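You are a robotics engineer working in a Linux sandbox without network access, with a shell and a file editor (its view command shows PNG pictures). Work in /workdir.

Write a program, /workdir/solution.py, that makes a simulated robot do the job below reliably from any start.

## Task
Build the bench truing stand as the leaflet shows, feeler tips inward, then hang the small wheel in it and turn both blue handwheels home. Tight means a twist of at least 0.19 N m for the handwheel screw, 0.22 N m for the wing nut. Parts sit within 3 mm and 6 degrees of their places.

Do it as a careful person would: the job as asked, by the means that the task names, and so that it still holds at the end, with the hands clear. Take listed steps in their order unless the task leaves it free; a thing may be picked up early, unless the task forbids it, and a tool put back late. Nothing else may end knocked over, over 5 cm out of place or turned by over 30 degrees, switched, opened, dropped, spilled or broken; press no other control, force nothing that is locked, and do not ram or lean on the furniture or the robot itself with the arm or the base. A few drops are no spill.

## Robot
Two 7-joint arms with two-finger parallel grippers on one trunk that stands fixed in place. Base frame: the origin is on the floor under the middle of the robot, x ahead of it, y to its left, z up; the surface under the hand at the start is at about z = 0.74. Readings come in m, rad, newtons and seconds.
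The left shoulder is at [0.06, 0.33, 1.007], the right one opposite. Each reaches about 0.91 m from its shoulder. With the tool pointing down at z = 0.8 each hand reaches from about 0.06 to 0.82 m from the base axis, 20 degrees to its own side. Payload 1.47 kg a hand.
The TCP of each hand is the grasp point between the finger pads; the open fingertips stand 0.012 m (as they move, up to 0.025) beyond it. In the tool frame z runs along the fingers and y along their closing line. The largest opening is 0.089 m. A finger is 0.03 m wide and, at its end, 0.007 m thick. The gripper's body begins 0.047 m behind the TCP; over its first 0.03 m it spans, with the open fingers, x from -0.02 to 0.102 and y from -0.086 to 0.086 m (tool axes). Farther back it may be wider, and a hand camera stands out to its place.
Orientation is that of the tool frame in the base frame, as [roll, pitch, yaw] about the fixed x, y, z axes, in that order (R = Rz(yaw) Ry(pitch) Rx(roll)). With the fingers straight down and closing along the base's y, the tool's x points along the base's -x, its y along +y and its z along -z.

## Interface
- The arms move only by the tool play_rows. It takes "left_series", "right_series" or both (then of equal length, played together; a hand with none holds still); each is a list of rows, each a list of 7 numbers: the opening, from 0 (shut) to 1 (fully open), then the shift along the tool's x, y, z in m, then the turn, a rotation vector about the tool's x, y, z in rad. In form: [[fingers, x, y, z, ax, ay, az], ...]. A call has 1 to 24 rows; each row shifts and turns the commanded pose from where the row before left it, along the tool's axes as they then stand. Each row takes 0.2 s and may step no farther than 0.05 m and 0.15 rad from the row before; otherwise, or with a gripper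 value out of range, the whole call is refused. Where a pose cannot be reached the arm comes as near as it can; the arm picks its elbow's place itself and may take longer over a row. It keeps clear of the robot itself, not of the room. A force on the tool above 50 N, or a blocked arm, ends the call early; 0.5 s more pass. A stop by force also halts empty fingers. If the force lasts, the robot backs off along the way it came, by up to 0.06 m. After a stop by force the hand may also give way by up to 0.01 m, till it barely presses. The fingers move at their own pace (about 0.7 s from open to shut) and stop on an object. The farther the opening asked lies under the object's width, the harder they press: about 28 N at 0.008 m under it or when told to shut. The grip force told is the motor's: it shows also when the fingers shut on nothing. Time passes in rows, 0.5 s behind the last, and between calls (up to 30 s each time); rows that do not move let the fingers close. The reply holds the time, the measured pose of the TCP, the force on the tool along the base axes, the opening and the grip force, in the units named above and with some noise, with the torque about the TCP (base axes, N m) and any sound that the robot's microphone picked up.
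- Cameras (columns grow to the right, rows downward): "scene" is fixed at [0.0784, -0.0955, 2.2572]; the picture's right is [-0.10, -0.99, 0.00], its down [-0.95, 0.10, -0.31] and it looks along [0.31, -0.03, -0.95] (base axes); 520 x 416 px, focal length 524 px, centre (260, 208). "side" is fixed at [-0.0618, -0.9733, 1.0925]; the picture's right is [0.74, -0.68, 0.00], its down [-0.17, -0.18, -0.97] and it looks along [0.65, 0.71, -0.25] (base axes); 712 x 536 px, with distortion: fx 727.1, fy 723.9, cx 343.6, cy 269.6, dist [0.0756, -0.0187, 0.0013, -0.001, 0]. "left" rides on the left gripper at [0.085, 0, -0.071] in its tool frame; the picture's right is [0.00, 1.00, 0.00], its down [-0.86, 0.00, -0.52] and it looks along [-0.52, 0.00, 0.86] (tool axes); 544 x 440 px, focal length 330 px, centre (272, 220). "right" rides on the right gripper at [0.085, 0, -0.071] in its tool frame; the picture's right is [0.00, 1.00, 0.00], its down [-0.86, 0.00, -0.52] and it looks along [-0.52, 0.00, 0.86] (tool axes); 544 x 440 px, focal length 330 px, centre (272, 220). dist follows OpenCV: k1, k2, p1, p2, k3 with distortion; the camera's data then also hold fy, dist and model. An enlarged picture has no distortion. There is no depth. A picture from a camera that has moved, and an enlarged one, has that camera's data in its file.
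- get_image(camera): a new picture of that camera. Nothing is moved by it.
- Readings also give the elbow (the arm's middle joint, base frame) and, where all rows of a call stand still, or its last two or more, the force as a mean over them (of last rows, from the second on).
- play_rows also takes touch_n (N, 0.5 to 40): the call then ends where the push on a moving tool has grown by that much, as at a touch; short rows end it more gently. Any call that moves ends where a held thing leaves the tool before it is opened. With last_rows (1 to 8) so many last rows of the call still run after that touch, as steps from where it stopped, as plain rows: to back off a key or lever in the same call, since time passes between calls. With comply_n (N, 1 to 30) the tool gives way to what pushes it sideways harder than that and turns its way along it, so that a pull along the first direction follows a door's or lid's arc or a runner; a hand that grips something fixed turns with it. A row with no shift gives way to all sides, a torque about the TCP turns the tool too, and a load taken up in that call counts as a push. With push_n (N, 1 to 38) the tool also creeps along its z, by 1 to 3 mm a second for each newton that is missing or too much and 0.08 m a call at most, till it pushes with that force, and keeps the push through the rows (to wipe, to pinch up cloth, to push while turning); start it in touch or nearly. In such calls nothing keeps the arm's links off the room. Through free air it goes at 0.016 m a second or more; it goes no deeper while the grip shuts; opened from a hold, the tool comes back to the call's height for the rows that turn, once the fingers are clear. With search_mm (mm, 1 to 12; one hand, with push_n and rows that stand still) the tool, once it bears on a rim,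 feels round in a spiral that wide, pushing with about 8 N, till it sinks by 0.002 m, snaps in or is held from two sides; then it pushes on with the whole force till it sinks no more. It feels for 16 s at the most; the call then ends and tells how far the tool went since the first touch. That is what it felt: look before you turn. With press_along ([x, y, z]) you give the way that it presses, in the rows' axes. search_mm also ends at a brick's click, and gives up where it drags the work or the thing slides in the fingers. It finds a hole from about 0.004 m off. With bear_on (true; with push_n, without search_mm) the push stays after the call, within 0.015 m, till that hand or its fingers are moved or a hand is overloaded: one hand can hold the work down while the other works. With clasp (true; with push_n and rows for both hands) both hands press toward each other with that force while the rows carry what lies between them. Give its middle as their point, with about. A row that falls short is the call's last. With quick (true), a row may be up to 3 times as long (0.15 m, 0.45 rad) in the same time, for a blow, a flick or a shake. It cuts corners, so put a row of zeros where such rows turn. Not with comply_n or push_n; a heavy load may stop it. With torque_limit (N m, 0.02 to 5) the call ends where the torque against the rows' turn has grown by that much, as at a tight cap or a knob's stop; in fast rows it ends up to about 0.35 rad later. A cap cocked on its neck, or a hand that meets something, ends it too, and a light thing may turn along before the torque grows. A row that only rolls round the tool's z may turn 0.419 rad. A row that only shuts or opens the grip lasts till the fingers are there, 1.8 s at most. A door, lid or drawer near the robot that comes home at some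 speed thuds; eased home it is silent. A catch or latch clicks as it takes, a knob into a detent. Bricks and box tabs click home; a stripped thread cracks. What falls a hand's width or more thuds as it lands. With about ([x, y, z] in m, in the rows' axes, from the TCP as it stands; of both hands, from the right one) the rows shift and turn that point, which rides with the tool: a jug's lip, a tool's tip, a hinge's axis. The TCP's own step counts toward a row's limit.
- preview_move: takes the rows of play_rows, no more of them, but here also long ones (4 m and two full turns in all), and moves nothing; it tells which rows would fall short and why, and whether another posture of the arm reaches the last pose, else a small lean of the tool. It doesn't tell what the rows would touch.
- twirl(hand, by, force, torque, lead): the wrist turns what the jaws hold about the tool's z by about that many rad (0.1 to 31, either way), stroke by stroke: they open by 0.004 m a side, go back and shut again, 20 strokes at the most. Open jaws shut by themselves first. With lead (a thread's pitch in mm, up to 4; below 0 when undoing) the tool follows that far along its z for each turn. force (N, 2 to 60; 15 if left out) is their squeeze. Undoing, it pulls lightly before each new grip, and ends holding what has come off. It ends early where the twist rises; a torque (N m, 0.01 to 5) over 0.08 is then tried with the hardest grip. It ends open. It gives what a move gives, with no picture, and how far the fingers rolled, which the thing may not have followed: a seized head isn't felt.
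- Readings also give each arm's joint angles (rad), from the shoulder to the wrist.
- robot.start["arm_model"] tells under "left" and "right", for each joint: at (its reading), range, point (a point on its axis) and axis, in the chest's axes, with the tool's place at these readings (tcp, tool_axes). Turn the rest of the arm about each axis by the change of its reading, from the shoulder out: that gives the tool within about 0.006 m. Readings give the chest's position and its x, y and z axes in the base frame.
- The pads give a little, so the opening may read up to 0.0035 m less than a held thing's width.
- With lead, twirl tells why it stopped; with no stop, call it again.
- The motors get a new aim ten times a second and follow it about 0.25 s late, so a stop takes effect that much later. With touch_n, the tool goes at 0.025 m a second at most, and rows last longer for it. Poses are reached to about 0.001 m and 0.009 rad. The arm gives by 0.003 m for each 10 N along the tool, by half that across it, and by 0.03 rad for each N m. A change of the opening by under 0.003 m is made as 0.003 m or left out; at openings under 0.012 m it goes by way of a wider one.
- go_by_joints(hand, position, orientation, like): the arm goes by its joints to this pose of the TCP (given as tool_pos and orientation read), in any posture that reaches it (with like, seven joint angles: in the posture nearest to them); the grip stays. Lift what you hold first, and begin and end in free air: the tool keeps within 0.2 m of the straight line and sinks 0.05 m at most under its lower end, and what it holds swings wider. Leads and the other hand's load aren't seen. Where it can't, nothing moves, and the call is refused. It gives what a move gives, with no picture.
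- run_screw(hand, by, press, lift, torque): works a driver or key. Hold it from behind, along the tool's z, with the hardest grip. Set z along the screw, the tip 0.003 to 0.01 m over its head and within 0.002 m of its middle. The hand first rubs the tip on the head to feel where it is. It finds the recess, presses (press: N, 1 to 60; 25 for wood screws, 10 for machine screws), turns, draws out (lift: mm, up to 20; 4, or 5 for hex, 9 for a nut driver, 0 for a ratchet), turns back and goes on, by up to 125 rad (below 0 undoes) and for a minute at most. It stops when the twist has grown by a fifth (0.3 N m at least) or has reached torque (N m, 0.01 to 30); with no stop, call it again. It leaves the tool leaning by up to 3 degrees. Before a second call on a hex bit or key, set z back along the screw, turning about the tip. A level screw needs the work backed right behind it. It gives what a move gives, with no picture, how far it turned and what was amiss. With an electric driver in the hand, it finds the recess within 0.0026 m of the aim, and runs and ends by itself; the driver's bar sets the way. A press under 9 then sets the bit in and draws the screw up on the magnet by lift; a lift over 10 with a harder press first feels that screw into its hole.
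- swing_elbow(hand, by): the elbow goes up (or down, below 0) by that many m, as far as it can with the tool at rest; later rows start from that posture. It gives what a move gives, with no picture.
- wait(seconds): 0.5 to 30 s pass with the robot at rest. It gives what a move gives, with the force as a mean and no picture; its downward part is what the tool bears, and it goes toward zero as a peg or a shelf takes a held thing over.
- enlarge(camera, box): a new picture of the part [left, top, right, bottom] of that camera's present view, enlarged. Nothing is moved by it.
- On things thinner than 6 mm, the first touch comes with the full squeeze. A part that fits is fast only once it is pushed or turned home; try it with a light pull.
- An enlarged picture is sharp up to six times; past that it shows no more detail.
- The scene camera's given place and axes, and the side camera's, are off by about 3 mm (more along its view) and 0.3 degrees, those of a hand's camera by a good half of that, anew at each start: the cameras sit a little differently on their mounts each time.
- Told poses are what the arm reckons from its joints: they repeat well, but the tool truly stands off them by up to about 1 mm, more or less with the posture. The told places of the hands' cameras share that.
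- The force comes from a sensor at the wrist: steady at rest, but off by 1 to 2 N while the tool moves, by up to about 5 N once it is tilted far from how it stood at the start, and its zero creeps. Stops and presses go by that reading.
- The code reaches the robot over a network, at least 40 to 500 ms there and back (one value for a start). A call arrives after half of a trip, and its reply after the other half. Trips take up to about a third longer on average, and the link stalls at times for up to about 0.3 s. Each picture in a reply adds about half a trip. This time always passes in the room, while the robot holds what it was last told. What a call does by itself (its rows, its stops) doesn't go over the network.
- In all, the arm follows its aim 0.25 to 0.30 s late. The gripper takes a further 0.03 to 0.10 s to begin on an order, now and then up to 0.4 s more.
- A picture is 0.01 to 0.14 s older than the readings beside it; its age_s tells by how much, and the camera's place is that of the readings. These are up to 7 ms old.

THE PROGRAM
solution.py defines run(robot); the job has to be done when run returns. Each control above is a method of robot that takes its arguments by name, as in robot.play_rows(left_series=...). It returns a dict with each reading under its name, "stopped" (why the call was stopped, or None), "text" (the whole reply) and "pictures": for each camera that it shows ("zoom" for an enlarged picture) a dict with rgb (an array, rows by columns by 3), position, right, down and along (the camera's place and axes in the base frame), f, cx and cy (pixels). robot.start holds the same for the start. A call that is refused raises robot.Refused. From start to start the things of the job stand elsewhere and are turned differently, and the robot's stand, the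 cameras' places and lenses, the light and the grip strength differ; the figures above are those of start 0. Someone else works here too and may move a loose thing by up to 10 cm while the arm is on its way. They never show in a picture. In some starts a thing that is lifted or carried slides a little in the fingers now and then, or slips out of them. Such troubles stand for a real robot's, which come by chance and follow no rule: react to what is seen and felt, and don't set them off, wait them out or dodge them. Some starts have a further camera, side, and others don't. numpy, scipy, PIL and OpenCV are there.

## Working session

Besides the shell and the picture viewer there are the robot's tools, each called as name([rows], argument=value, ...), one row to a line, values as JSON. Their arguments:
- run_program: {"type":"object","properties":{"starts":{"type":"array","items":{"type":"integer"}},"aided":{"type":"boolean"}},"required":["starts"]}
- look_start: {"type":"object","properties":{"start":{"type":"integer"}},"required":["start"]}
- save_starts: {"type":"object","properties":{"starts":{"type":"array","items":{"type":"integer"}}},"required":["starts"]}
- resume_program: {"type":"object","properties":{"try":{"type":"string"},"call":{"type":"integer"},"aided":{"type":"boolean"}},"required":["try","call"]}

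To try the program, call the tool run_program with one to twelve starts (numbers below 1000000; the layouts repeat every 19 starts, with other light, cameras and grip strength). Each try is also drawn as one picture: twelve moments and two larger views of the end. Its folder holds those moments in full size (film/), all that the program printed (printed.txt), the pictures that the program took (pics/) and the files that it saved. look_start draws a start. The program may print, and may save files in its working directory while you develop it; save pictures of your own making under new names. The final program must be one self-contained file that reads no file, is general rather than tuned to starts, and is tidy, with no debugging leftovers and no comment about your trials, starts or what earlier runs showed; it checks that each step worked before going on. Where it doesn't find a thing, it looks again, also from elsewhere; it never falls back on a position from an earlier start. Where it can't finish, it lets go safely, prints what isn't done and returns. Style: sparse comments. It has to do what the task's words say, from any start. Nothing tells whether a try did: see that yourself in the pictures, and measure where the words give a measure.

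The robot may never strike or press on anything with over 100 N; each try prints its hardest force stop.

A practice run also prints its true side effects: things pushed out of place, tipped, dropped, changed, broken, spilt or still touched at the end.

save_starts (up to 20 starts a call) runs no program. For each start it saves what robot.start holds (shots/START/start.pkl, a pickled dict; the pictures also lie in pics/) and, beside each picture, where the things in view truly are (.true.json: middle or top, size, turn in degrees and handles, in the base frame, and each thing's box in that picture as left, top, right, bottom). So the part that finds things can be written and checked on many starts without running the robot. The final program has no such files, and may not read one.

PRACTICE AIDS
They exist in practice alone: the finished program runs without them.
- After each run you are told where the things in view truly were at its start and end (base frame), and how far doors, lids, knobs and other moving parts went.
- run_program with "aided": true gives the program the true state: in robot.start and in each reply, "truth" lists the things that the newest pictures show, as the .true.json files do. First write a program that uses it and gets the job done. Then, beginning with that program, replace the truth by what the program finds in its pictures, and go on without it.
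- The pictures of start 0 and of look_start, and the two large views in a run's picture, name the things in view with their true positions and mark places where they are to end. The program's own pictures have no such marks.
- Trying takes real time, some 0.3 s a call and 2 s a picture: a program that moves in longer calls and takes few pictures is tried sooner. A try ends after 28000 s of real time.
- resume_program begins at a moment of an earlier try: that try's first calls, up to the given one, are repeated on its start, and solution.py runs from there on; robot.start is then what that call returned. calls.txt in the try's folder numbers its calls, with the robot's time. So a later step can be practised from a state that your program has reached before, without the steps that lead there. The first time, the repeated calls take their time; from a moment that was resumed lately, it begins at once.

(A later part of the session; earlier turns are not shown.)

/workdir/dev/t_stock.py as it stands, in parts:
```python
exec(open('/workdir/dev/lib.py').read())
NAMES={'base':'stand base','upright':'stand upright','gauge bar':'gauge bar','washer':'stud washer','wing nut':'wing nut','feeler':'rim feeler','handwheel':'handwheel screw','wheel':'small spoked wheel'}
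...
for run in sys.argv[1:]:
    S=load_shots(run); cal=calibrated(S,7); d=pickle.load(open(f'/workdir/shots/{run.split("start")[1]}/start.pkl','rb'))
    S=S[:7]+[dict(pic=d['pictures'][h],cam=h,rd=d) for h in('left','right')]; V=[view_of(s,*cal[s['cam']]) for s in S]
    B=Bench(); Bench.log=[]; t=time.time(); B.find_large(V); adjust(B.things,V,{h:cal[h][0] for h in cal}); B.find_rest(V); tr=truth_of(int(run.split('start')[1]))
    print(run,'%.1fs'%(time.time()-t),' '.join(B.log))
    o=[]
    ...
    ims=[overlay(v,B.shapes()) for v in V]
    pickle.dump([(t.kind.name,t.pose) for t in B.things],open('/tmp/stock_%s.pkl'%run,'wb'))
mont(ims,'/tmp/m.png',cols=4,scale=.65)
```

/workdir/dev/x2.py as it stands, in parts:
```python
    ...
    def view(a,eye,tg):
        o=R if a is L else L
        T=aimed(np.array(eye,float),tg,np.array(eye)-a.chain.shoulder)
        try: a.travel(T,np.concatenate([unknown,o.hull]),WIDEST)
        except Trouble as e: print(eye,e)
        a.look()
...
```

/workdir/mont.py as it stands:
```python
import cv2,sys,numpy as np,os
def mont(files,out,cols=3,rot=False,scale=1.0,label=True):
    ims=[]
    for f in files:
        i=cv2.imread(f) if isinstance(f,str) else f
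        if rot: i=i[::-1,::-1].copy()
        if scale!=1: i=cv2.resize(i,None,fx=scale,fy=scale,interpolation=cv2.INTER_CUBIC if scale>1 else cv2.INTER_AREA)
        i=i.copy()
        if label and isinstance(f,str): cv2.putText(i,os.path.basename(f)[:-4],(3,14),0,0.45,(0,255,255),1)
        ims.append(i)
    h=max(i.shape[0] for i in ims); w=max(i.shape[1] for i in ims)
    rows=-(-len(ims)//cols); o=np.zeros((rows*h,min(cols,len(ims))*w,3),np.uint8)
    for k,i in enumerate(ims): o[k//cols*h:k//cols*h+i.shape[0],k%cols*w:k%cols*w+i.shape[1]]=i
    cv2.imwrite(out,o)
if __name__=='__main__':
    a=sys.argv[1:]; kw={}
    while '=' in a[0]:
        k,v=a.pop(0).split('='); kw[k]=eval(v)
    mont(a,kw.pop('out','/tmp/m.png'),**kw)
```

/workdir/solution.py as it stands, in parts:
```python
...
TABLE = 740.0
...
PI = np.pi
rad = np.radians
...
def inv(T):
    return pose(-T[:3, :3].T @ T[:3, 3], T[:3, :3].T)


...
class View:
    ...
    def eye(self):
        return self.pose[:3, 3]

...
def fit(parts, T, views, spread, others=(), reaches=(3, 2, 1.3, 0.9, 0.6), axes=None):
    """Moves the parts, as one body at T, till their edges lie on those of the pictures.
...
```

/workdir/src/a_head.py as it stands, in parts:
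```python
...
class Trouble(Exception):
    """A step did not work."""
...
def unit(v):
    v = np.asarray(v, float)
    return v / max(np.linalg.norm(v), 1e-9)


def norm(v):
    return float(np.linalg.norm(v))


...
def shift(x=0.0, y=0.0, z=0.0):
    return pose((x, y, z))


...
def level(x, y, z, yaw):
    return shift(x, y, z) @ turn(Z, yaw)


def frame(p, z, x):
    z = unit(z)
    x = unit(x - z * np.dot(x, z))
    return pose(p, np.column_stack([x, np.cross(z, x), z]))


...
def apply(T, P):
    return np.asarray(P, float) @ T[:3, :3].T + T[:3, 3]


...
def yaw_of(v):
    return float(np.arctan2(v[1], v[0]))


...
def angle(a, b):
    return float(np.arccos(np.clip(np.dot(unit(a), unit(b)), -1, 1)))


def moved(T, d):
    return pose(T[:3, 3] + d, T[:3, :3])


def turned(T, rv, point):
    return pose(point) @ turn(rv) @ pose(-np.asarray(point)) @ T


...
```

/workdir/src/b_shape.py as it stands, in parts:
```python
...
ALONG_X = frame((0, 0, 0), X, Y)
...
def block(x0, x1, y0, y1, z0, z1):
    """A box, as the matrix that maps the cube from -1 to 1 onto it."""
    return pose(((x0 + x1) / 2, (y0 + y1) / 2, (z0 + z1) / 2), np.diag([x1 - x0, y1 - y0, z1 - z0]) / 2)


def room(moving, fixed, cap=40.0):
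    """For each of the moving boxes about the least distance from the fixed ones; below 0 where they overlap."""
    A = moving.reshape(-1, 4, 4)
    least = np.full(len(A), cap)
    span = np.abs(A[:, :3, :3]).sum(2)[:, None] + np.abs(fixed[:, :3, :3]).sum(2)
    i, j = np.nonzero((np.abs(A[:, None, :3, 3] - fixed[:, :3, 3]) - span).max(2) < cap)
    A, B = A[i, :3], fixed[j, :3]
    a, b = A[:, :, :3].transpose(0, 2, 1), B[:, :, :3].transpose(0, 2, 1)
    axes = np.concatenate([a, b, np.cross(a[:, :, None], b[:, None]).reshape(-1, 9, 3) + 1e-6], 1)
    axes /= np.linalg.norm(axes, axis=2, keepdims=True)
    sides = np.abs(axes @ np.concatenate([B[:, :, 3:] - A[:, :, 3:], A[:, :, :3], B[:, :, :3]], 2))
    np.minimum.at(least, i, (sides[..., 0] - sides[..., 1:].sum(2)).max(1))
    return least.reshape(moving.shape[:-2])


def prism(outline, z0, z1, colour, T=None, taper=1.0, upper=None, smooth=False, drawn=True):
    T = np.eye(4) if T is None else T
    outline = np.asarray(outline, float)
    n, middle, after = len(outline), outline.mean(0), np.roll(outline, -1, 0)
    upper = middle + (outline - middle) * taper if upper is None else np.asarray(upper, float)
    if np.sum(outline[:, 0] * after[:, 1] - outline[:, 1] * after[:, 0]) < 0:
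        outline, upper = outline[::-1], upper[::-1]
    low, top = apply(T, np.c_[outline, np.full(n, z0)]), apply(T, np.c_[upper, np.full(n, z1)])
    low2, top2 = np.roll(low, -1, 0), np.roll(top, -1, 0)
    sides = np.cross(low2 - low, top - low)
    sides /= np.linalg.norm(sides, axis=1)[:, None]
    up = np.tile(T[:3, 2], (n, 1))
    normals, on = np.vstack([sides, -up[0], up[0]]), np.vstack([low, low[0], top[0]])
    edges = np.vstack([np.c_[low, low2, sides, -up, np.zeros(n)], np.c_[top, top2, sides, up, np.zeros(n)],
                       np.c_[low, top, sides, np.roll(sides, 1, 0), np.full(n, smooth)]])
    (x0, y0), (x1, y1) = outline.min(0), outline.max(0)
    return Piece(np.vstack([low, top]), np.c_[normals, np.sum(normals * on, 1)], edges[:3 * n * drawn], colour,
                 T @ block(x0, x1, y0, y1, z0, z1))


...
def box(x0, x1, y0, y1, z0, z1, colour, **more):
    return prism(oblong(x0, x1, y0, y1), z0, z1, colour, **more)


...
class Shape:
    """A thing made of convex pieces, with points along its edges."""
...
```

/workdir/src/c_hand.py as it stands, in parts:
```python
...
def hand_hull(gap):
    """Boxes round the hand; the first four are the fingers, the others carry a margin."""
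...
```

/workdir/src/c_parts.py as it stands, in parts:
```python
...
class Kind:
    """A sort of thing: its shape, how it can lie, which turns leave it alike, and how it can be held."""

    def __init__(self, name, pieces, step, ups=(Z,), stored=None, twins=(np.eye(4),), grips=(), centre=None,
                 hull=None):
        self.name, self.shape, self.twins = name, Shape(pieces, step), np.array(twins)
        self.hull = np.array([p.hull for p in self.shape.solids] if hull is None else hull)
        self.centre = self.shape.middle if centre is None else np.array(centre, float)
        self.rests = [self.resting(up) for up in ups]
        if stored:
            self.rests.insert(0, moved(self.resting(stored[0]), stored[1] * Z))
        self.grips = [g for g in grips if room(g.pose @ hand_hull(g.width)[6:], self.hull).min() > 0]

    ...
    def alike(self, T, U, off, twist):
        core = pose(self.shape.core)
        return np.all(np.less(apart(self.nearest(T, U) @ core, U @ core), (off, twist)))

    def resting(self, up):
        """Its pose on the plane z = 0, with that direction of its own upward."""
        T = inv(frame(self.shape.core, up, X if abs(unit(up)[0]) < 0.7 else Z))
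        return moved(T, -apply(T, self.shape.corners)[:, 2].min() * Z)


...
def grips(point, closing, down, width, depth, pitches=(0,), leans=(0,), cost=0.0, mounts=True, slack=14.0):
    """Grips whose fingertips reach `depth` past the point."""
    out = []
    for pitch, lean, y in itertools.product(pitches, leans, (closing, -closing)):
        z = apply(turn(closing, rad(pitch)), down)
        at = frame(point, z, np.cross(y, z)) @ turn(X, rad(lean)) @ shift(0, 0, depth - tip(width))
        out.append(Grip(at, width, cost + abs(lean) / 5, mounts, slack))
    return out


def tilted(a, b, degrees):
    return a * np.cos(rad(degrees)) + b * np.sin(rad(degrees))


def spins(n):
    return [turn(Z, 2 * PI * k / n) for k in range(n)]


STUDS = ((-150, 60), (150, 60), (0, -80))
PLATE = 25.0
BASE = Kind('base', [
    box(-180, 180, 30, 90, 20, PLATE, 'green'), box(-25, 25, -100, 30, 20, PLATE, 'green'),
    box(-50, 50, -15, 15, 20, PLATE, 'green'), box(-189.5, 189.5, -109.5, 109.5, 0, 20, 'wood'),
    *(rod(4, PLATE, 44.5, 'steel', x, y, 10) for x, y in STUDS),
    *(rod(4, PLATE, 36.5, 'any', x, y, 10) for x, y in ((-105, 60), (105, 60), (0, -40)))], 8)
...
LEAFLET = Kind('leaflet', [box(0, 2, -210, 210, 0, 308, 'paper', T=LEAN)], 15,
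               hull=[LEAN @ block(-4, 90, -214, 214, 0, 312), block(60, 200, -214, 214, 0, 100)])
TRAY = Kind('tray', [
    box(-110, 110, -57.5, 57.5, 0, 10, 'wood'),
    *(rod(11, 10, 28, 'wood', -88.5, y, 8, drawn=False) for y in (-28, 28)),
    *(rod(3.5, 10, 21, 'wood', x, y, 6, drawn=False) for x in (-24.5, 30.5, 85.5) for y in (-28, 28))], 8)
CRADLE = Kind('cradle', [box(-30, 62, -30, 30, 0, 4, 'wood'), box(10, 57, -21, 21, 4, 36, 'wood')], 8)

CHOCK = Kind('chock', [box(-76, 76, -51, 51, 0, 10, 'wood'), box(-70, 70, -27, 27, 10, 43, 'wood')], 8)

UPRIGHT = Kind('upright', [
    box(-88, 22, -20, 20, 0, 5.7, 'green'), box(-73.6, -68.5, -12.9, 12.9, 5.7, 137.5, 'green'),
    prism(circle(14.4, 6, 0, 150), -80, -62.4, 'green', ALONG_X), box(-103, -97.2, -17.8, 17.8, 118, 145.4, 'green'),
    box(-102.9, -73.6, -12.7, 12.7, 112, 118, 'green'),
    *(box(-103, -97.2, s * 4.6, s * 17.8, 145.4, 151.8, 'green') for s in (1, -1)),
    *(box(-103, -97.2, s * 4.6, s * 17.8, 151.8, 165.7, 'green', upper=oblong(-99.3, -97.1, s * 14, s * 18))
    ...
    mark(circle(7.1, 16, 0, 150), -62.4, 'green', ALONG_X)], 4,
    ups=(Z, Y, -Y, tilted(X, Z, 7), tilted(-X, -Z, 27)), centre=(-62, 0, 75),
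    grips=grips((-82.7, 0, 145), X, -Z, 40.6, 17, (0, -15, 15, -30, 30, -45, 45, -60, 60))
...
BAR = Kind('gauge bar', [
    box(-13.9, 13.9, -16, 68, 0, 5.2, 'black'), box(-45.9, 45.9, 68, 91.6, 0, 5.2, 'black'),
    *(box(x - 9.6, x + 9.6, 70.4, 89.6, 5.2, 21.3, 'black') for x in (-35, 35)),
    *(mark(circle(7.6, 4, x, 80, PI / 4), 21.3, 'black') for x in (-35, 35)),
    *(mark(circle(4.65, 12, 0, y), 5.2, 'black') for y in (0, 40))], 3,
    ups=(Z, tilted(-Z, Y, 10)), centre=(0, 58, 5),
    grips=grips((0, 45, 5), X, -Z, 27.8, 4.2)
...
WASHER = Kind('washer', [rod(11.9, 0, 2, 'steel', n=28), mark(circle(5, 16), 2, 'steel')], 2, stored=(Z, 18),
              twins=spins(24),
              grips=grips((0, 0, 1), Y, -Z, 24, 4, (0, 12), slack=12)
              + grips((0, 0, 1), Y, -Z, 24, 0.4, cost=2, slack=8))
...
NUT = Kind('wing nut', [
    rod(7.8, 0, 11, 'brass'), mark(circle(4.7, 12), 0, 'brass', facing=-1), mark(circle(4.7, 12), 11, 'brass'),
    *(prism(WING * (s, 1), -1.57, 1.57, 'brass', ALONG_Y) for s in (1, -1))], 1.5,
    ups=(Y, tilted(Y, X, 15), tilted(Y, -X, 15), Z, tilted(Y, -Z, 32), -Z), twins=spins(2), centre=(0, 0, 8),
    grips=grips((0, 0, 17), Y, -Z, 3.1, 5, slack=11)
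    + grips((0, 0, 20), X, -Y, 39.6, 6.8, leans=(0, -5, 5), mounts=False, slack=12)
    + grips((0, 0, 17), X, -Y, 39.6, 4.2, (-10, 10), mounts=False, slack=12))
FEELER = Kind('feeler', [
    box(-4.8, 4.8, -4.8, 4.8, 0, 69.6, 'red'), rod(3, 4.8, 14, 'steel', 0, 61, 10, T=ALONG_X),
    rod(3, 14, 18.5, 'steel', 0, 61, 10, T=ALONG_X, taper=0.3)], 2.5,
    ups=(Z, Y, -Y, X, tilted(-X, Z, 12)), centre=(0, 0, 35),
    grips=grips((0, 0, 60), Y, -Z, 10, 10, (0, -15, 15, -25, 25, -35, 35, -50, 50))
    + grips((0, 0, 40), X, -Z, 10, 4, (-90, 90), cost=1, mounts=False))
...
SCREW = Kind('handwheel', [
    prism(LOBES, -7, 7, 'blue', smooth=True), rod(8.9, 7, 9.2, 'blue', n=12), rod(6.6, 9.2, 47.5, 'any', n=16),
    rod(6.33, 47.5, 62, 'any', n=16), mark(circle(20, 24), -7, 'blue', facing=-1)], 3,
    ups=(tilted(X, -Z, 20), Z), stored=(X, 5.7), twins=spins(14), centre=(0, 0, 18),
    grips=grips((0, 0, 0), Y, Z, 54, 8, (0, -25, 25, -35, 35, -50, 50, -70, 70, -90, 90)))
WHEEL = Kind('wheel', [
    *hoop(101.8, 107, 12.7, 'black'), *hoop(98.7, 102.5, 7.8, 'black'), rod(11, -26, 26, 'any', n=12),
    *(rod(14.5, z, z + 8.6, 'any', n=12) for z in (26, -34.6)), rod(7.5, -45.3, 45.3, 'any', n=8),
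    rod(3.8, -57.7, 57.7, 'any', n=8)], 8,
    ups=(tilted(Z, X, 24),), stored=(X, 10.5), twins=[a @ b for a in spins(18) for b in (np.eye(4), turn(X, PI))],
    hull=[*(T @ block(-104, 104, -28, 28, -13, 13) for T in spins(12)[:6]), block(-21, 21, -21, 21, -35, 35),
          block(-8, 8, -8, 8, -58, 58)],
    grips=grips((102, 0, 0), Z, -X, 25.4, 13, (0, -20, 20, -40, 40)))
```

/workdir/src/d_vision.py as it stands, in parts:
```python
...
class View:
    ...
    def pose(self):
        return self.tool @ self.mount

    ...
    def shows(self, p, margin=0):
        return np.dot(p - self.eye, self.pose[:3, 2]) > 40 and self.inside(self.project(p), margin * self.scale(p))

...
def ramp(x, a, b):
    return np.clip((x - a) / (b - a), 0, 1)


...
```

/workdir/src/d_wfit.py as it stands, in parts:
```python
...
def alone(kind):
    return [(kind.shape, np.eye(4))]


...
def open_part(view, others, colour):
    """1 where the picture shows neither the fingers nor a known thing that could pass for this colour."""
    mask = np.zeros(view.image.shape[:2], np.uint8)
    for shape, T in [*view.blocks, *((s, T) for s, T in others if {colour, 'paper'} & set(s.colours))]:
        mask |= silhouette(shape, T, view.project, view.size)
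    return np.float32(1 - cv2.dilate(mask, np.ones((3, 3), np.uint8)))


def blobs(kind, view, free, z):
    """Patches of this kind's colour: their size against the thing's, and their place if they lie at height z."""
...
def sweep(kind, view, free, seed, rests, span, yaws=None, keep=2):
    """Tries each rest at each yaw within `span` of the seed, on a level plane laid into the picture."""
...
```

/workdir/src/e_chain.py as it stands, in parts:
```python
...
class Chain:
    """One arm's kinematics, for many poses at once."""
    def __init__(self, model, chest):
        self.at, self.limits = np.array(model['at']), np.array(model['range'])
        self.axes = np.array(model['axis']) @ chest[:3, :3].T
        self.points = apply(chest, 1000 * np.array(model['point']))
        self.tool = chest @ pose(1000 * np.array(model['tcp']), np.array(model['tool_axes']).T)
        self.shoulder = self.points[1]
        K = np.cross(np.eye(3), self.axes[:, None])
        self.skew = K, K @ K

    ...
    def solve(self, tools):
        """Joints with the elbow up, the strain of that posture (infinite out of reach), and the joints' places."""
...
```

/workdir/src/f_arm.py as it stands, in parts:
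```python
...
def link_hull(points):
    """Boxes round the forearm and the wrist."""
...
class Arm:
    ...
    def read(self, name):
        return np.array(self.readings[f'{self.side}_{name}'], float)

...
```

View /tmp/m.png

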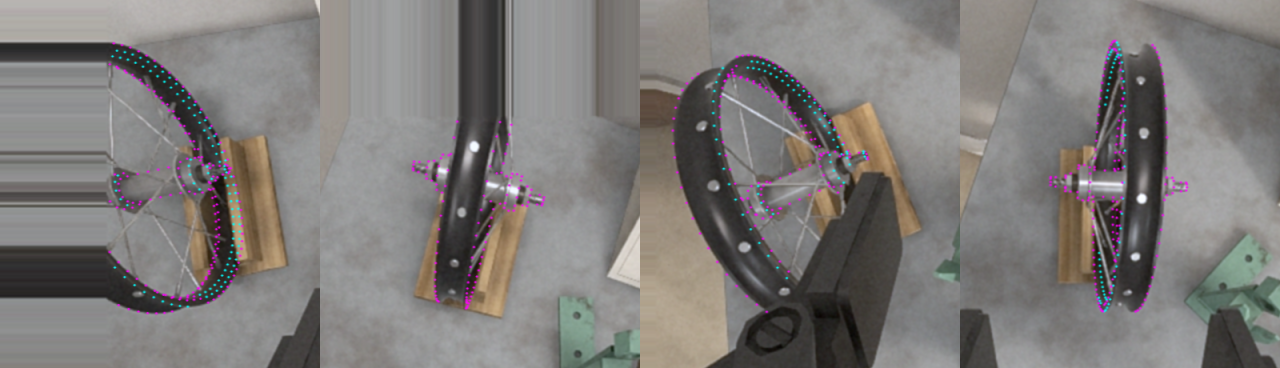

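```bash
cd /workdir; python3 - <<'E'
import pickle
d=pickle.load(open('shots/0/start.pkl','rb')); print(d['arm_model']['left']['range'], [k for k in d if k!='pictures'][-8:])
E
head -12 runs/008_start4/calls.txt | cut -c1-200
cat > src/g_bench.py <<'E'
# ---------------------------------------------------------------- what is on the bench

class Thing:
    """`seat` is its pose on the base once it is mounted, `home` where it was first seen."""

    def __init__(self, kind, T):
        self.kind, self.pose, self.home, self.seat = kind, T, T, None

    @property
    def middle(self):
        return apply(self.pose, self.kind.shape.middle)


class Bench:
    """The things that have been seen, and how they are found in pictures."""

    def __init__(self):
        self.things = []

    def all(self, kind):
        return [t for t in self.things if t.kind is kind]

    def loose(self, kind):
        return [t for t in self.all(kind) if t.seat is None]

    @property
    def base(self):
        return self.all(BASE)[0]

    def move_stand(self, T):
        self.base.pose = T
        for thing in self.things:
            if thing.seat is not None:
                thing.pose = T @ thing.seat

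    def shapes(self, *but):
        return [(t.kind.shape, t.pose) for t in self.things if t not in but]

    def hull(self, *but):
        """Boxes round the things, the bench top, and the unseen space behind the farthest thing."""
        back = max([apply(t.home, t.kind.shape.corners)[:, 0].max() + 35 for t in self.things] + [730])
        return np.concatenate([*(t.pose @ t.kind.hull for t in self.things if t not in but),
                               [block(150, 1500, -1500, 1500, 0, TABLE), block(back, 1500, -1500, 1500, 0, 2500)]])

    def ground(self, p, *but):
        """The height of the highest level face under a point."""
        boxes = self.hull(*but)
        tops = boxes[:, 2, 3] + np.abs(boxes[:, 2, :3]).sum(1)
        local = np.linalg.solve(boxes[:, :3, :3], (np.c_[np.tile(p[:2], (len(boxes), 1)), boxes[:, 2, 3]]
                                                   - boxes[:, :3, 3])[..., None])[..., 0]
        wide = np.linalg.norm(boxes[:, :2, :3], axis=1)
        under = (np.abs(local).max(1) < 1) & (tops < p[2]) & (np.sort(wide, 1)[:, 1] > 8)
        return tops[under].max(initial=TABLE)

    def rested(self, kind, T, *but):
        """The rest that is nearest to this pose, if one is near."""
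        middle, best = apply(T, kind.shape.middle), (1.0, None)
        floors = TABLE, self.ground(np.r_[middle[:2], apply(T, kind.shape.corners)[:, 2].min() + 5], *but)
        for rest, twin, floor in itertools.product(kind.rests, kind.twins, floors):
            up = (T @ twin)[:3, :3] @ rest[2, :3]
            rise = floor + apply(rest, kind.shape.middle)[2] - middle[2]
            misfit = np.hypot(angle(up, Z) / 0.2, rise / 6)
            if misfit < best[0]:
                best = misfit, moved(turned(T, unit(np.cross(up, Z)) * angle(up, Z), middle), rise * Z)
        return best[1]

    def refine(self, kind, T, views, *but, first=4.0):
        """Fits a guess to the pictures, lying flat on its support if they allow that."""
        middle, others = apply(T, kind.shape.middle), self.shapes(*but)
        views = [v for v in views if v.shows(middle, -0.6 * kind.shape.radius)]
        tilt = min(0.2, 4 / kind.shape.radius)
        T, support = fit(alone(kind), T, views, (10, 10, 3, tilt, tilt, 0.3), others, np.geomspace(first, 0.7, 5))
        U = self.rested(kind, T, *but)
        if U is not None:
            U, firm = fit(alone(kind), U, views, (5, 5, 0.1, 0.002, 0.002, 0.2), others, (2, 1.2, 0.7))
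            if firm > support - 0.08:
                return firm, U
        return support, T

    def seeds(self, kind, views, free, height):
        """Places worth a closer search, each with the views that show most of it."""
        patches = sorted(((share, p, v) for v, view in enumerate(views)
                          for share, p in blobs(kind, view, free[v], TABLE + height)), key=lambda c: -c[0])
        groups = []
        for _, p, v in patches:
            if 180 < p[0] < 950 and all(norm(p - base.middle) < 700 for base in self.all(BASE)):
                near = [g for g in groups if norm(g[0][0] - p) < 0.7 * kind.shape.radius + 8]
                if near:
                    near[0].append((p, v))
                else:
                    groups.append([(p, v)])
        return [seed for group in groups for seed in group[:2]]

    def search(self, kind, views, *but, count=1, around=None, span=None, rests=None, yaws=None, least=0.35):
        """Poses at which the pictures show things of this kind, apart from the known ones; the clearest first."""
        rests, radius = rests or kind.rests, kind.shape.radius
        free = [open_part(view, self.shapes(*but), kind.shape.colour) for view in views]
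        if around is None:
            seeds = self.seeds(kind, views, free, apply(rests[0], kind.shape.core)[2])
        else:
            seeds = [(around, v) for v, view in enumerate(views) if view.shows(around, -0.5 * span)]
        guesses, tried, found, best = [], [], [], []
        for p, v in seeds:
            p = np.r_[p[:2], self.ground(np.r_[p[:2], TABLE + 35], *but) if kind.grips else TABLE]
            guesses += sweep(kind, views[v], free[v], p, rests, span or 0.7 * radius + 6, yaws, count + 1)
        for _, T in sorted(guesses, key=lambda c: -c[0]):
            if len(tried) < 3 + 3 * count and not any(kind.alike(T, U, 0.15 * radius + 2, 0.2) for U in tried):
                tried.append(T)
                found.append(self.refine(kind, T, views, *but, first=max(4, radius / 12)))
        for support, T in sorted(found, key=lambda c: -c[0]):
            if len(best) < count and not any(kind.alike(T, U, 0.9 * radius, 4) for U in best):
                support, T = max((support, T), self.refine(kind, T, views, *but, first=max(3, radius / 15)),
                                 key=lambda c: c[0])
                best += [T] * int(support > least)
        return best

    def add(self, kind, views, **how):
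        missing = KIT[kind] - len(self.all(kind))
        for T in self.search(kind, views, count=missing, **how) if missing else ():
            self.things.append(Thing(kind, T))
            if kind in HOLDERS and abs(T[2, 2]) < 0.1:
                self.things.append(Thing(HOLDERS[kind], level(*T[:2, 3], TABLE, yaw_of(T[:3, 2]))))

    def find_large(self, views):
        self.add(BASE, views)
        for base in self.all(BASE):
            self.add(LEAFLET, views, around=base.middle + 140 * X, span=90, yaws=rad(np.arange(-12, 13, 3)))
        for kind in TRAY, BAR, UPRIGHT:
            self.add(kind, views, rests=kind.rests[:1])

    def find_rest(self, views):
        for kind in UPRIGHT, WHEEL, SCREW, FEELER:
            self.add(kind, views, rests=kind.rests[:1])
        self.add(NUT, views, rests=NUT.rests[:4])
        for tray in self.all(TRAY):
            self.add(WASHER, views, around=tray.middle, span=110, rests=[shift(0, 0, 8)], least=0.55)
E
cat > src/h_plan.py <<'E'
# ---------------------------------------------------------------- choosing grips

HOVER = 48.0


class Stance:
    """A way to hold a thing somewhere: the tool's pose, and the direction in which the open hand leaves it."""

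    def __init__(self, arm, grip, tool, back):
        self.arm, self.grip, self.tool, self.back = arm, grip, tool, back

    @property
    def hover(self):
        return moved(self.tool, HOVER * self.back)


def displaced(tools, d):
    tools = tools.copy()
    tools[:, :3, 3] += d
    return tools


def rate(arm, tools, hulls, fixed, way):
    """The cost of each tool pose, from which the hand also has to go by `way`, and the better way to back off."""
    cost, back = np.full(len(tools), np.inf), -tools[:, :3, 2]
    wrist = tools[:, :3, 3] + 247 * back

    def free(*offsets):
        return np.min([room(displaced(tools[i], d)[:, None] @ hulls[i], fixed, 15.0).min(1) for d in offsets], 0)

    i = np.flatnonzero((back[:, 2] > -0.1) & (np.linalg.norm(wrist - arm.chain.shoulder, axis=1) < 740))
    i = i[free(0) > 0.2]
    Q, strain, points = arm.chain.solve(tools[i])
    strain += ramp(np.abs(Q[:, 6]), 2.2, 2.9) + np.where(room(link_hull(points), fixed, 15.0).min(1) > 4, 0, np.inf)
    cost[i] = 2 * strain + 1 - back[i, 2]
    i = i[np.isfinite(strain) & (np.abs(Q[:, 6]) < arm.chain.limits[6, 1] - 0.1)]
    cost[np.setdiff1d(np.arange(len(tools)), i)] = np.inf
    along, above = (free(*(5 * Z + s * HOVER * d for s in (0.3, 0.65, 1))) for d in (back[i], Z))
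    back[i[above > along + 3]] = Z
    least = np.minimum(np.maximum(along, above), free(5 * Z, 5 * Z + way / 2, 5 * Z + way))
    cost[i] += np.where(least > 1, 4 * ramp(least, 12, 1) ** 2, np.inf)
    for d in HOVER * back[i], way:
        cost[i] += arm.chain.solve(displaced(tools[i], d))[1]
    return cost, back


class Options:
    """For each of some poses of a thing and each grip, the best stance of one arm and its cost."""

    def __init__(self, arm, kind, poses, fixed, way, sway=0.0):
        self.arm, self.grips = arm, kind.grips
        tilts = sway * np.array((0, -0.7, 0.7, -1, 1) if sway else (0,))
        held = np.array([[turned(g.pose, t * g.pose[:3, 1], kind.centre) @ inv(g.pose) for g in kind.grips]
                         for t in tilts])
        placed = (np.array(poses)[:, None] @ kind.twins)[:, :, None, None] @ held
        low = (placed[..., 2, :3] @ kind.shape.corners.T).min(-1) + placed[..., 2, 3]
        placed[..., 2, 3] += low[:, :, :1] - low
        tools = placed @ np.array([g.pose for g in kind.grips])
        hulls = np.array([hand_hull(g.width + g.slack) for g in kind.grips])
        hulls = np.broadcast_to(hulls, tools.shape[:3] + hulls.shape).reshape(-1, *hulls.shape[1:])
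        cost, back = rate(arm, tools.reshape(-1, 4, 4), hulls, fixed, way)
        cost = cost.reshape(tools.shape[:4]) + 3 * np.abs(tilts)[:, None] + [g.cost / 2 for g in kind.grips]
        layout = len(poses), -1, len(kind.grips)
        self.tools, self.back, self.all = tools.reshape(*layout, 4, 4), back.reshape(*layout, 3), cost.reshape(layout)
        self.cost = self.all.min(1)

    def stance(self, n, g):
        k = self.all[n, :, g].argmin()
        return Stance(self.arm, self.grips[g], self.tools[n, k, g], self.back[n, k, g])


def rest_places(bench, thing):
    """Poses in which the thing can be set down for another grip."""
    kind, B, fixed = thing.kind, bench.base.pose, bench.hull(thing)
    places = [thing.home] if kind.stored else []
    if kind is WASHER:
        places += [bar.pose @ shift(x, 80, 21.3) for bar in bench.all(BAR) for x in (-35, 35)]
    spots = [(s * u, v, 20) for s in (-1, 1) for u, v in ((70, -75), (150, -75), (110, -20), (160, -10))]
    for spot, rest, yaw in itertools.product(spots, kind.parks, np.arange(12) * PI / 6):
        places.append(B @ level(*spot, yaw) @ rest)
    roomy = room(displaced(np.array(places or [B]), 12 * Z)[:, None] @ kind.hull, fixed).min(1) > 6
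    return [T for T, ok in zip(places, roomy) if ok]


def plan(arms, bench, thing, ends):
    """The next carry toward the cheapest end: how to take the thing, and where to rest it if it cannot go there yet.

    `ends` holds the cost of finishing with each arm and grip.
    """
    kind, fixed = thing.kind, bench.hull(thing)
    takes = [Options(arm, kind, [thing.pose], fixed, kind.lift * Z) for arm in arms]
    start, onward = np.array([o.cost[0] for o in takes]), ends
    places = rest_places(bench, thing) if (start + ends).min() > 9 else []
    if places:
        puts, picks = ([Options(arm, kind, places, fixed, kind.lift * Z, sway) for arm in arms]
                       for sway in (kind.sway, 0.0))
        for _ in range(2):
            worth = (np.array([o.cost for o in picks]) + onward[:, None]).min((0, 2)) + 5
            through = np.array([o.cost for o in puts]) + worth[:, None]
            onward = np.minimum(ends, through.min(1))
    a, g = np.unravel_index((start + onward).argmin(), start.shape)
    if not np.isfinite(start[a, g] + onward[a, g]):
        raise Trouble(f'no hand can bring the {kind.name} to its place')
    if onward[a, g] == ends[a, g]:
        return takes[a].stance(0, g), None, None
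    n = through[a, :, g].argmin()
    return takes[a].stance(0, g), puts[a].stance(n, g), places[n]
E
python3 - <<'E'
s=open('/workdir/src/c_parts.py').read()
s=s.replace('''    def __init__(self, name, pieces, step, ups=(Z,), stored=None, twins=(np.eye(4),), grips=(), centre=None,
                 hull=None):
        self.name, self.shape, self.twins = name, Shape(pieces, step), np.array(twins)
''','''    def __init__(self, name, pieces, step, ups=(Z,), stored=None, parks=(), twins=(np.eye(4),), grips=(), centre=None,
                 hull=None, lift=30.0, sway=0.0):
        self.name, self.shape, self.twins = name, Shape(pieces, step), np.array(twins)
        self.stored, self.lift, self.sway = stored, lift, sway
''')
s=s.replace('''        self.rests = [self.resting(up) for up in ups]
''','''        self.rests, self.parks = [self.resting(up) for up in ups], [self.resting(up) for up in parks]
''')
s=s.replace("CHOCK = Kind('chock', [box(-76, 76, -51, 51, 0, 10, 'wood'), box(-70, 70, -27, 27, 10, 43, 'wood')], 8)","CHOCK = Kind('chock', [box(-51, 51, -76, 76, 0, 10, 'wood'), box(-27, 27, -70, 70, 10, 43, 'wood')], 8)")
s=s.replace("tilted(-X, -Z, 27)), centre=(-62, 0, 75),","tilted(-X, -Z, 27)), parks=(Z,), centre=(-62, 0, 75),")
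s=s.replace("ups=(Z, tilted(-Z, Y, 10)), centre=(0, 58, 5),","ups=(Z, tilted(-Z, Y, 10)), parks=(Z,), centre=(0, 58, 5),")
s=s.replace("tilted(Y, -Z, 32), -Z), twins=spins(2), centre=(0, 0, 8),","tilted(Y, -Z, 32), -Z), parks=(Z, Y),\n    twins=spins(2), centre=(0, 0, 8), sway=0.42,")
s=s.replace("leans=(0, -5, 5), mounts","leans=(0, -5, 5, -10, 10, -15, 15), mounts")
s=s.replace("cost + abs(lean) / 5","cost + abs(lean) / 15")
s=s.replace("grips((0, 0, 17), Y, -Z, 3.1, 5, slack=11)","grips((0, 0, 17), Y, -Z, 3.1, 3.5, slack=11)")
s=s.replace("ups=(Z, Y, -Y, X, tilted(-X, Z, 12)), centre=(0, 0, 35),","ups=(Z, Y, -Y, X, tilted(-X, Z, 12)), parks=(Z,), centre=(0, 0, 35), lift=35.0,")
s=s.replace("block(-8, 8, -8, 8, -58, 58)],\n","block(-8, 8, -8, 8, -58, 58)], lift=50.0,\n")
s+='''
KIT = {BASE: 1, LEAFLET: 1, TRAY: 1, UPRIGHT: 2, BAR: 1, WASHER: 3, NUT: 3, FEELER: 2, WHEEL: 1, SCREW: 2}
HOLDERS = {SCREW: CRADLE, WHEEL: CHOCK}


class Site:
    """A place on the base: the thing goes in against `axis`, and first meets its mate `entry` before its seat."""

    def __init__(self, kind, seat, entry, axis=Z):
        self.kind, self.seat, self.entry, self.axis = kind, seat, entry, axis


SIDES = [level(-150, 60, PLATE, PI), level(150, 60, PLATE, 0)]
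SITES = [*(Site(UPRIGHT, T, 19.5) for T in SIDES),
         Site(BAR, shift(0, -80, PLATE), 19.5),
         *(Site(WASHER, shift(x, y, PLATE + 5.5), 14) for x, y in STUDS),
         *(Site(NUT, shift(x, y, 44.5), 0) for x, y in STUDS),
         Site(FEELER, level(-35, 0, PLATE + 5.2, 0), 16), Site(FEELER, level(35, 0, PLATE + 5.2, PI), 16),
         Site(WHEEL, shift(0, 60, 175) @ ALONG_X, 22),
         *(Site(SCREW, T @ frame((-15, 0, 150), -X, Z), 14.5, T[:3, 0]) for T in SIDES)]
'''
open('/workdir/src/c_parts.py','w').write(s)
E
cat > dev/t_plan.py <<'E'
exec(open('/workdir/dev/lib.py').read())
K={k.name:k for k in (BASE,LEAFLET,TRAY,UPRIGHT,BAR,WASHER,NUT,FEELER,SCREW,WHEEL,CRADLE,CHOCK)}
class Rb: pass
for run in sys.argv[1:]:
    d=pickle.load(open(f'/workdir/shots/{run.split("start")[1]}/start.pkl','rb')); rb=Rb(); rb.start=d
    arms=[Arm(rb,h,d) for h in('left','right')]
    B=Bench(); B.things=[Thing(K[n],T) for n,T in pickle.load(open('/tmp/stock_%s.pkl'%run,'rb'))]
    out=[]; t0=time.time()
    for site in SITES:
        goal=B.base.pose@site.seat; kind=site.kind
        if not B.loose(kind): out.append('none'); continue
        th=min(B.loose(kind),key=lambda t:norm(t.middle-goal[:3,3])); o=kind.name[:3]+':'
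        goals=[goal@T for T in spins(12)[:6]] if kind is NUT else [goal]
        E=[Options(a,kind,goals,B.hull(th),(site.entry+10)*(B.base.pose[:3,:3]@site.axis)) for a in arms]
        ends=np.array([e.cost.min(0) for e in E])+np.where([g.mounts for g in kind.grips],0,np.inf)
        for _ in range(4):
            try: take,put,place=plan(arms,B,th,ends)
            except Trouble as e: o+='FAIL(%.1f)'%ends.min(); break
            g=kind.grips.index(take.grip); o+=take.arm.side[0].upper()+str(g)
            if put is None: o+='(%.0f)'%ends[arms.index(take.arm),g]; break
            th.pose=place
        th.pose=goal@(shift(0,0,-12) if kind is NUT else np.eye(4)); th.seat=site.seat; out.append(o)
    print(run[9:],'%.0fs'%(time.time()-t0),' '.join(out))
E
sed -i "s/ Bench.log=\[\];//; s/,' '.join(B.log))/)/" dev/t_stock.py
export OMP_NUM_THREADS=1 OPENBLAS_NUM_THREADS=1; (python3 dev/t_stock.py 008_start{4,5,6,10,11} 007_start{0,1} > /tmp/a &  python3 dev/t_stock.py 008_start{7,8,9,12,13} 007_start{2,3} > /tmp/b; wait); cat /tmp/a /tmp/b | tr '\n' ' '; echo;  python3 dev/t_plan.py 008_start4
```

```text
[[-3.05433, 3.05433], [-2.02458, 2.05949], [-3.05433, 3.05433], [-0.05236, 3.15905], [-3.05433, 3.05433], [-1.65806, 3.10669], [-3.05433, 3.05433]] ['right_moment', 'right_finger_gap', 'right_grip_force', 'right_joint angles', 'right_elbow', 'chest position', 'chest axes', 'arm_model']
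1 1.1 s swing_elbow
2 1.2 s preview_move
3 6.7 s play_rows
4 7.7 s play_rows
5 7.8 s get_image
6 8.0 s preview_move
7 12.4 s play_rows
8 12.5 s get_image
9 12.7 s preview_move
10 14.7 s play_rows
11 14.8 s get_image
12 15.0 s preview_move
008_start4 23.7s 008_start5 22.8s 008_start6 25.0s    OFF handw(-5 -0 -0) 008_start10 25.9s 008_start11 21.5s 007_start0 21.8s    OFF gauge(4 -3 -6) wing (5 -1 -2) feele(4 -1 -2) feele(6 -7 -2) 007_start1 23.6s    OFF gauge(-0 0 -5) feele(999 999 999) feele(999 999 999) 008_start7 25.7s 008_start8 23.5s    OFF feele(3 9 -3) 008_start9 24.3s    OFF feele(-0 56 -2) 008_start12 21.9s 008_start13 24.2s    OFF feele(13 1 -0) feele(5 56 -0) 007_start2 20.1s 007_start3 22.0s 
4 79s upr:L1(0) upr:R0(0) gau:R17(1) was:FAIL(inf) was:FAIL(inf) was:R0(2) win:FAIL(inf) win:R19R0(1) win:R19R0(0) fee:L5(4) fee:R4(5) whe:L7(0) han:L16(0) han:L19(0)
```

```bash
cd /workdir; python3 - <<'E'
s=open('/workdir/src/c_parts.py').read()
s=s.replace("Site(WASHER, shift(x, y, PLATE + 5.5), 14)","Site(WASHER, shift(x, y, PLATE + 10), 9.5)")
open('/workdir/src/c_parts.py','w').write(s)
s=open('/workdir/dev/t_plan.py').read()
s=s.replace("shift(0,0,-12) if kind is NUT else np.eye(4)","shift(0,0,-12) if kind is NUT else shift(0,0,-4.5) if kind is WASHER else np.eye(4)")
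open('/workdir/dev/t_plan.py','w').write(s)
E
export OMP_NUM_THREADS=1 OPENBLAS_NUM_THREADS=1; python3 -m cProfile -s tottime dev/t_plan.py 008_start4 | head -18 | cut -c1-150
```

```text
4 70s upr:L1(0) upr:R0(0) gau:R17(1) was:FAIL(inf) was:FAIL(inf) was:R0(1) win:FAIL(inf) win:R19R0(1) win:R19R0(0) fee:L5(4) fee:R4(5) whe:L7(0) han:L
         1693169 function calls (1677099 primitive calls) in 71.053 seconds

   Ordered by: internal time

   ncalls  tottime  percall  cumtime  percall filename:lineno(function)
     1021   34.047    0.033   65.176    0.064 b_shape.py:20(room)
    14493   26.297    0.002   26.297    0.002 {method 'reduce' of 'numpy.ufunc' objects}
     5581    2.852    0.001    3.605    0.001 numeric.py:1556(cross)
     2096    1.539    0.001    1.820    0.001 e_chain.py:15(forward)
     1101    1.153    0.001    1.153    0.001 {method 'nonzero' of 'numpy.ndarray' objects}
      320    0.806    0.003   65.005    0.203 h_plan.py:28(free)
     1833    0.618    0.000    2.044    0.001 _linalg.py:2623(norm)
      240    0.539    0.002    3.265    0.014 e_chain.py:26(solve)
    13040    0.444    0.000    0.444    0.000 {method 'astype' of 'numpy.ndarray' objects}
     1856    0.247    0.000    0.296    0.000 _linalg.py:382(solve)
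     4272    0.125    0.000    0.133    0.000 shape_base.py:380(stack)
     8039    0.120    0.000    0.120    0.000 {method 'reshape' of 'numpy.ndarray' objects}
```

```bash
cd /workdir; python3 - <<'E'
s=open('/workdir/src/b_shape.py').read()
i=s.index('def room('); j=s.index('def prism(')
s=s[:i]+'''def room(moving, fixed, cap=40.0):
    """For each of the moving boxes about the least distance from the fixed ones; below 0 where they overlap."""
    A, B = (np.ascontiguousarray(M.reshape(-1, 4, 4)[:, :3].transpose(1, 2, 0), np.float32) for M in (moving, fixed))
    least, near = np.full(A.shape[2], cap, np.float32), True
    for a, b in zip(A, B):
        near = near & (np.abs(a[3, :, None] - b[3]) - np.abs(b[:3]).sum(0) < cap + np.abs(a[:3]).sum(0)[:, None])
    i, j = np.nonzero(near)
    A, B = A[..., i], B[..., j]
    a, b = np.linalg.norm(A[:, :3], axis=0), np.linalg.norm(B[:, :3], axis=0)
    R = np.einsum('kin,kjn->ijn', A[:, :3] / a, B[:, :3] / b)
    t, S = np.einsum('kin,kn->in', A[:, :3] / a, B[:, 3] - A[:, 3]), np.abs(R)
    faces = np.maximum(np.abs(t) - a - (S * b).sum(1), np.abs((R * t[:, None]).sum(0)) - b - (S * a[:, None]).sum(0))
    p, q, a, t = [1, 2, 0], [2, 0, 1], a[:, None], t[:, None]
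    edges = np.abs(t[q] * R[p] - t[p] * R[q]) - a[p] * S[q] - a[q] * S[p] - b[p] * S[:, q] - b[q] * S[:, p]
    edges = np.where(S < 0.999, edges / np.sqrt(np.maximum(1 - S * S, 1e-3)), -1e3)
    np.minimum.at(least, i, np.maximum(faces.max(0), edges.max((0, 1))))
    return least.reshape(moving.shape[:-2])


'''+s[j:]
open('/workdir/src/b_shape.py','w').write(s)
E
cat > /tmp/t.py <<'E'
src=open('/workdir/dev/t_plan.py').read()
src=src.replace("        for _ in range(4):","""        if not np.isfinite(ends.min()):
            g=kind.grips[0]; T=goal@kind.twins@g.pose; H=T[:,None]@hand_hull(g.width+g.slack); print(room(H,B.hull(th)).round()[::3]); print(arms[0].chain.solve(T)[1][::3]); print([(t.kind.name,room(H,t.pose@t.kind.hull).min().round()) for t in B.things]); sys.exit()
        for _ in range(4):""")
exec(src)
E
python3 /tmp/t.py 008_start4
```

```text
[[  2.  13.   2.  13.  35.  37.  35.  24.   5.  40.  40.  40.]
 [  2.  12.   2.  12.  27.  22.   7.   2.  16.  40.  40.  40.]
 [  2.  13.   2.   9.  25.  -1.  10.  14.  40.  40.  40.  40.]
 [  2.  12.   2.  12.  27.  22.   7.   2.  40.  40.  26.  26.]
 [  2.  13.   2.  13.  35.  37.  35.  24.  40.  40. -22. -21.]
 [  2.  12.   2.  12.  27.  22.   7.   2.  40.  40.  26.  26.]
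 [  2.   9.   2.  13.  25.  -1.  10.  14.  40.  40.  27.  39.]
 [  2.  12.   2.  12.  27.  22.   7.   2.  16.  40.  40.  40.]]
[0. 0. 0. 0. 0. 0. 0. 0.]
[('base', np.float32(8.0)), ('leaflet', np.float32(27.0)), ('tray', np.float32(40.0)), ('gauge bar', np.float32(40.0)), ('upright', np.float32(-22.0)), ('upright', np.float32(40.0)), ('wheel', np.float32(40.0)), ('chock', np.float32(40.0)), ('handwheel', np.float32(40.0)), ('cradle', np.float32(40.0)), ('handwheel', np.float32(40.0)), ('cradle', np.float32(40.0)), ('feeler', np.float32(40.0)), ('feeler', np.float32(40.0)), ('wing nut', np.float32(40.0)), ('wing nut', np.float32(40.0)), ('wing nut', np.float32(40.0)), ('washer', np.float32(40.0)), ('washer', np.float32(40.0)), ('washer', np.float32(40.0))]
```

```bash
cd /workdir; python3 - <<'E'
exec(open('/workdir/dev/lib.py').read())
d=pickle.load(open(f'/workdir/shots/4/start.pkl','rb'))
c=Chain(d['arm_model']['left'],pose((0,0,1007)))
print(apply(inv(c.tool),c.points)[3:], c.axes[3:]@c.tool[:3,:3])
E
python3 mont.py cols=2 scale=.9 label=False runs/008_start6/film/*06*.png start0/pics/000_side.png 2>&1 | tail -1; ls runs/008_start6/film
```

```text
[[ 387.36  179.37 -235.3 ]
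 [  68.47   32.83 -246.8 ]
 [  68.47   32.83 -246.8 ]
 [  -0.08   -0.05 -149.8 ]] [[-0.42  0.91  0.08]
 [ 0.89  0.43 -0.19]
 [-0.43  0.9   0.  ]
 [-0.   -0.   -1.  ]]
00_0s.png
01_0s.png
02_7s.png
03_7s.png
04_13s.png
05_13s.png
06_18s.png
07_18s.png
08_25s.png
09_25s.png
10_27s.png
11_27s.png
```

```bash
cd /workdir; python3 - <<'E'
s=open('/workdir/src/e_chain.py').read()
s=s.replace("        self.shoulder = self.points[1]\n","        self.shoulder = self.points[1]\n        self.points[6] += self.axes[6] * np.dot(self.points[5] - self.points[6], self.axes[6])\n")
open('/workdir/src/e_chain.py','w').write(s)
E
export OMP_NUM_THREADS=1 OPENBLAS_NUM_THREADS=1; (python3 dev/t_plan.py 008_start{4,5,6,10,11} 007_start{0,1} > /tmp/a &  python3 dev/t_plan.py 008_start{7,8,9,12,13} 007_start{2,3} > /tmp/b; wait); cat /tmp/a /tmp/b
```

```text
4 22s upr:L1(0) upr:R0(0) gau:R17(1) was:FAIL(0.8) was:R0(1) was:R0(1) win:FAIL(0.5) win:R19R0(1) win:R19R0(0) fee:L5(4) fee:R4(5) whe:L7(0) han:L15(0) han:L19(0)
5 22s upr:L1(0) upr:R0(0) gau:R7(1) was:R1(1) was:R0(1) was:R0(1) win:R19R0(1) win:FAIL(0.5) win:R19R0(0) fee:R4(4) fee:R4(4) whe:L7(0) han:R19(0) han:L19(0)
6 22s upr:L1(0) upr:R0(0) gau:R0(1) was:FAIL(0.8) was:R0(1) was:R0(1) win:FAIL(0.5) win:FAIL(0.5) win:R19L0(0) fee:R4(4) fee:R4(5) whe:L6(0) han:L19(0) han:L19(0)
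10 20s upr:L1(0) upr:R0(0) gau:R7(1) was:FAIL(0.8) was:R0(1) was:R0(1) win:R3L0(1) win:FAIL(0.5) win:R19L0(0) fee:R4(4) fee:R4(4) whe:L6(0) han:L19(0) han:R19(0)
11 25s upr:L1(0) upr:R0(0) gau:R11(1) was:R1(1) was:R0(1) was:R0(1) win:R19R0(1) win:R3R0(1) win:R19R0(0) fee:R4(4) fee:R4(4) whe:L7(0) han:L19(0) han:L19(0)
0 21s upr:L3(0) upr:R0(0) gau:R7(2) was:R1(1) was:R0(1) was:R0(1) win:R19R0(1) win:R19R0(1) win:FAIL(0.0) fee:R4(4) fee:R4(4) whe:L6(0) han:L19(0) han:R19(0)
1 32s upr:L1(0) upr:R0(0) gau:R3R7(1) was:R1(1) was:R0(1) was:R0(1) win:R16R19R0(1) win:R17R0(1) win:R19R0(0) none none whe:L6(0) han:L11(0) han:L19(0)
7 22s upr:L1(0) upr:R0(0) gau:R17(1) was:R1(1) was:R0(1) was:R0(1) win:R18L0(1) win:FAIL(0.5) win:R19R0(0) fee:R4(4) fee:R4(4) whe:L7(0) han:R19(0) han:R15(0)
8 21s upr:L1(0) upr:R0(0) gau:R17(1) was:R1(1) was:R0(1) was:R0(1) win:FAIL(0.5) win:FAIL(0.5) win:R19R0(0) fee:R4(4) fee:R5(4) whe:L7(0) han:R19(0) han:L19(0)
9 21s upr:L1(0) upr:R0(0) gau:R0(1) was:FAIL(0.8) was:R0(1) was:R0(1) win:R19L0(1) win:R18R0(1) win:R19L0(0) fee:R4(4) none whe:L7(0) han:L15(0) han:L19(0)
12 21s upr:L1(0) upr:R0(0) gau:R7(1) was:FAIL(0.8) was:R0(1) was:R0(1) win:FAIL(0.5) win:FAIL(0.5) win:R19R0(0) fee:R4(4) fee:R4(4) whe:L6(0) han:L19(0) han:R18(0)
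13 25s upr:L1(0) upr:R0(0) gau:R17(1) was:R1(1) was:R0(1) was:R0(1) win:FAIL(0.5) win:R19R0(1) win:R19R0(0) fee:R5(4) none whe:L6(0) han:R19(0) han:L20(0)
2 24s upr:L1(0) upr:R0(0) gau:R7(1) was:FAIL(0.8) was:R0(1) was:R0(1) win:R19L0(1) win:L3L0(1) win:R17L0(0) fee:R4(4) fee:R4(4) whe:L6(0) han:L11(0) han:L19(0)
3 25s upr:L1(0) upr:R0(0) gau:R17(1) was:R1(1) was:R0(1) was:R0(1) win:R19R0(1) win:R19R0(1) win:R19R0(0) fee:R4(4) fee:R4(5) whe:L7(0) han:R19(0) han:R11(0)
```

```bash
cd /workdir; cat > dev/t_nut.py <<'E'
exec(open('/workdir/dev/lib.py').read())
K={k.name:k for k in (BASE,LEAFLET,TRAY,UPRIGHT,BAR,WASHER,NUT,FEELER,SCREW,WHEEL,CRADLE,CHOCK)}
class Rb: pass
for run in sys.argv[1:]:
    d=pickle.load(open(f'/workdir/shots/{run.split("start")[1]}/start.pkl','rb')); rb=Rb(); rb.start=d
    arm=Arm(rb,'right',d)
    B=Bench(); B.things=[Thing(K[n],T) for n,T in pickle.load(open('/tmp/stock_%s.pkl'%run,'rb'))]
    for site in SITES[:3]:
        th=min(B.loose(site.kind),key=lambda t:t.pose[1,3]*site.seat[0,3]*-B.base.pose[1,0]*-1); th.seat=site.seat; th.pose=B.base.pose@site.seat
    B.things=[t for t in B.things if t.kind is not WASHER]
    for th in B.all(NUT):
        o=Options(arm,NUT,[th.pose],B.hull(th),30*Z)
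        if np.isfinite(o.cost).sum()<1:
            best=max((min((room(th.pose@tw@g.pose@hand_hull(g.width+g.slack),t.pose@t.kind.hull).min(),t.kind.name) for t in B.things if t is not th),k) for k,g in enumerate(NUT.grips) for tw in NUT.twins if (th.pose@tw@g.pose)[2,2]<-.9 and room(th.pose@tw@g.pose@hand_hull(g.width+g.slack),B.hull()[-2:]).min()>0.2)
            print(run[9:],th.middle.round(),'up',th.pose[2,:3],'low %.1f'%(apply(th.pose,NUT.shape.corners)[:,2].min()-TABLE),best)
        else: print(run[9:],'ok',th.pose[2,:3],'%.1f'%o.cost.min(),end='; ')
E
python3 dev/t_nut.py 008_start{4,5,6,7,8,9,10,11,12,13} 007_start{0,1,2,3} 2>&1 | sed 's/np.float32//'
```

```text
4 ok [-0.  1. -0.] 2.6; 4 ok [ 0.  1. -0.] 0.6; 4 [ 428. -224.  748.] up [-0.  1. -0.] low 0.0 (((-6.1807814), 'tray'), 19)
Traceback (most recent call last):
  File "/workdir/dev/t_nut.py", line 14, in <module>
    best=max((min((room(th.pose@tw@g.pose@hand_hull(g.width+g.slack),t.pose@t.kind.hull).min(),t.kind.name) for t in B.things if t is not th),k) for k,g in enumerate(NUT.grips) for tw in NUT.twins if (th.pose@tw@g.pose)[2,2]<-.9 and room(th.pose@tw@g.pose@hand_hull(g.width+g.slack),B.hull()[-2:]).min()>0.2)
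ValueError: max() iterable argument is empty
```

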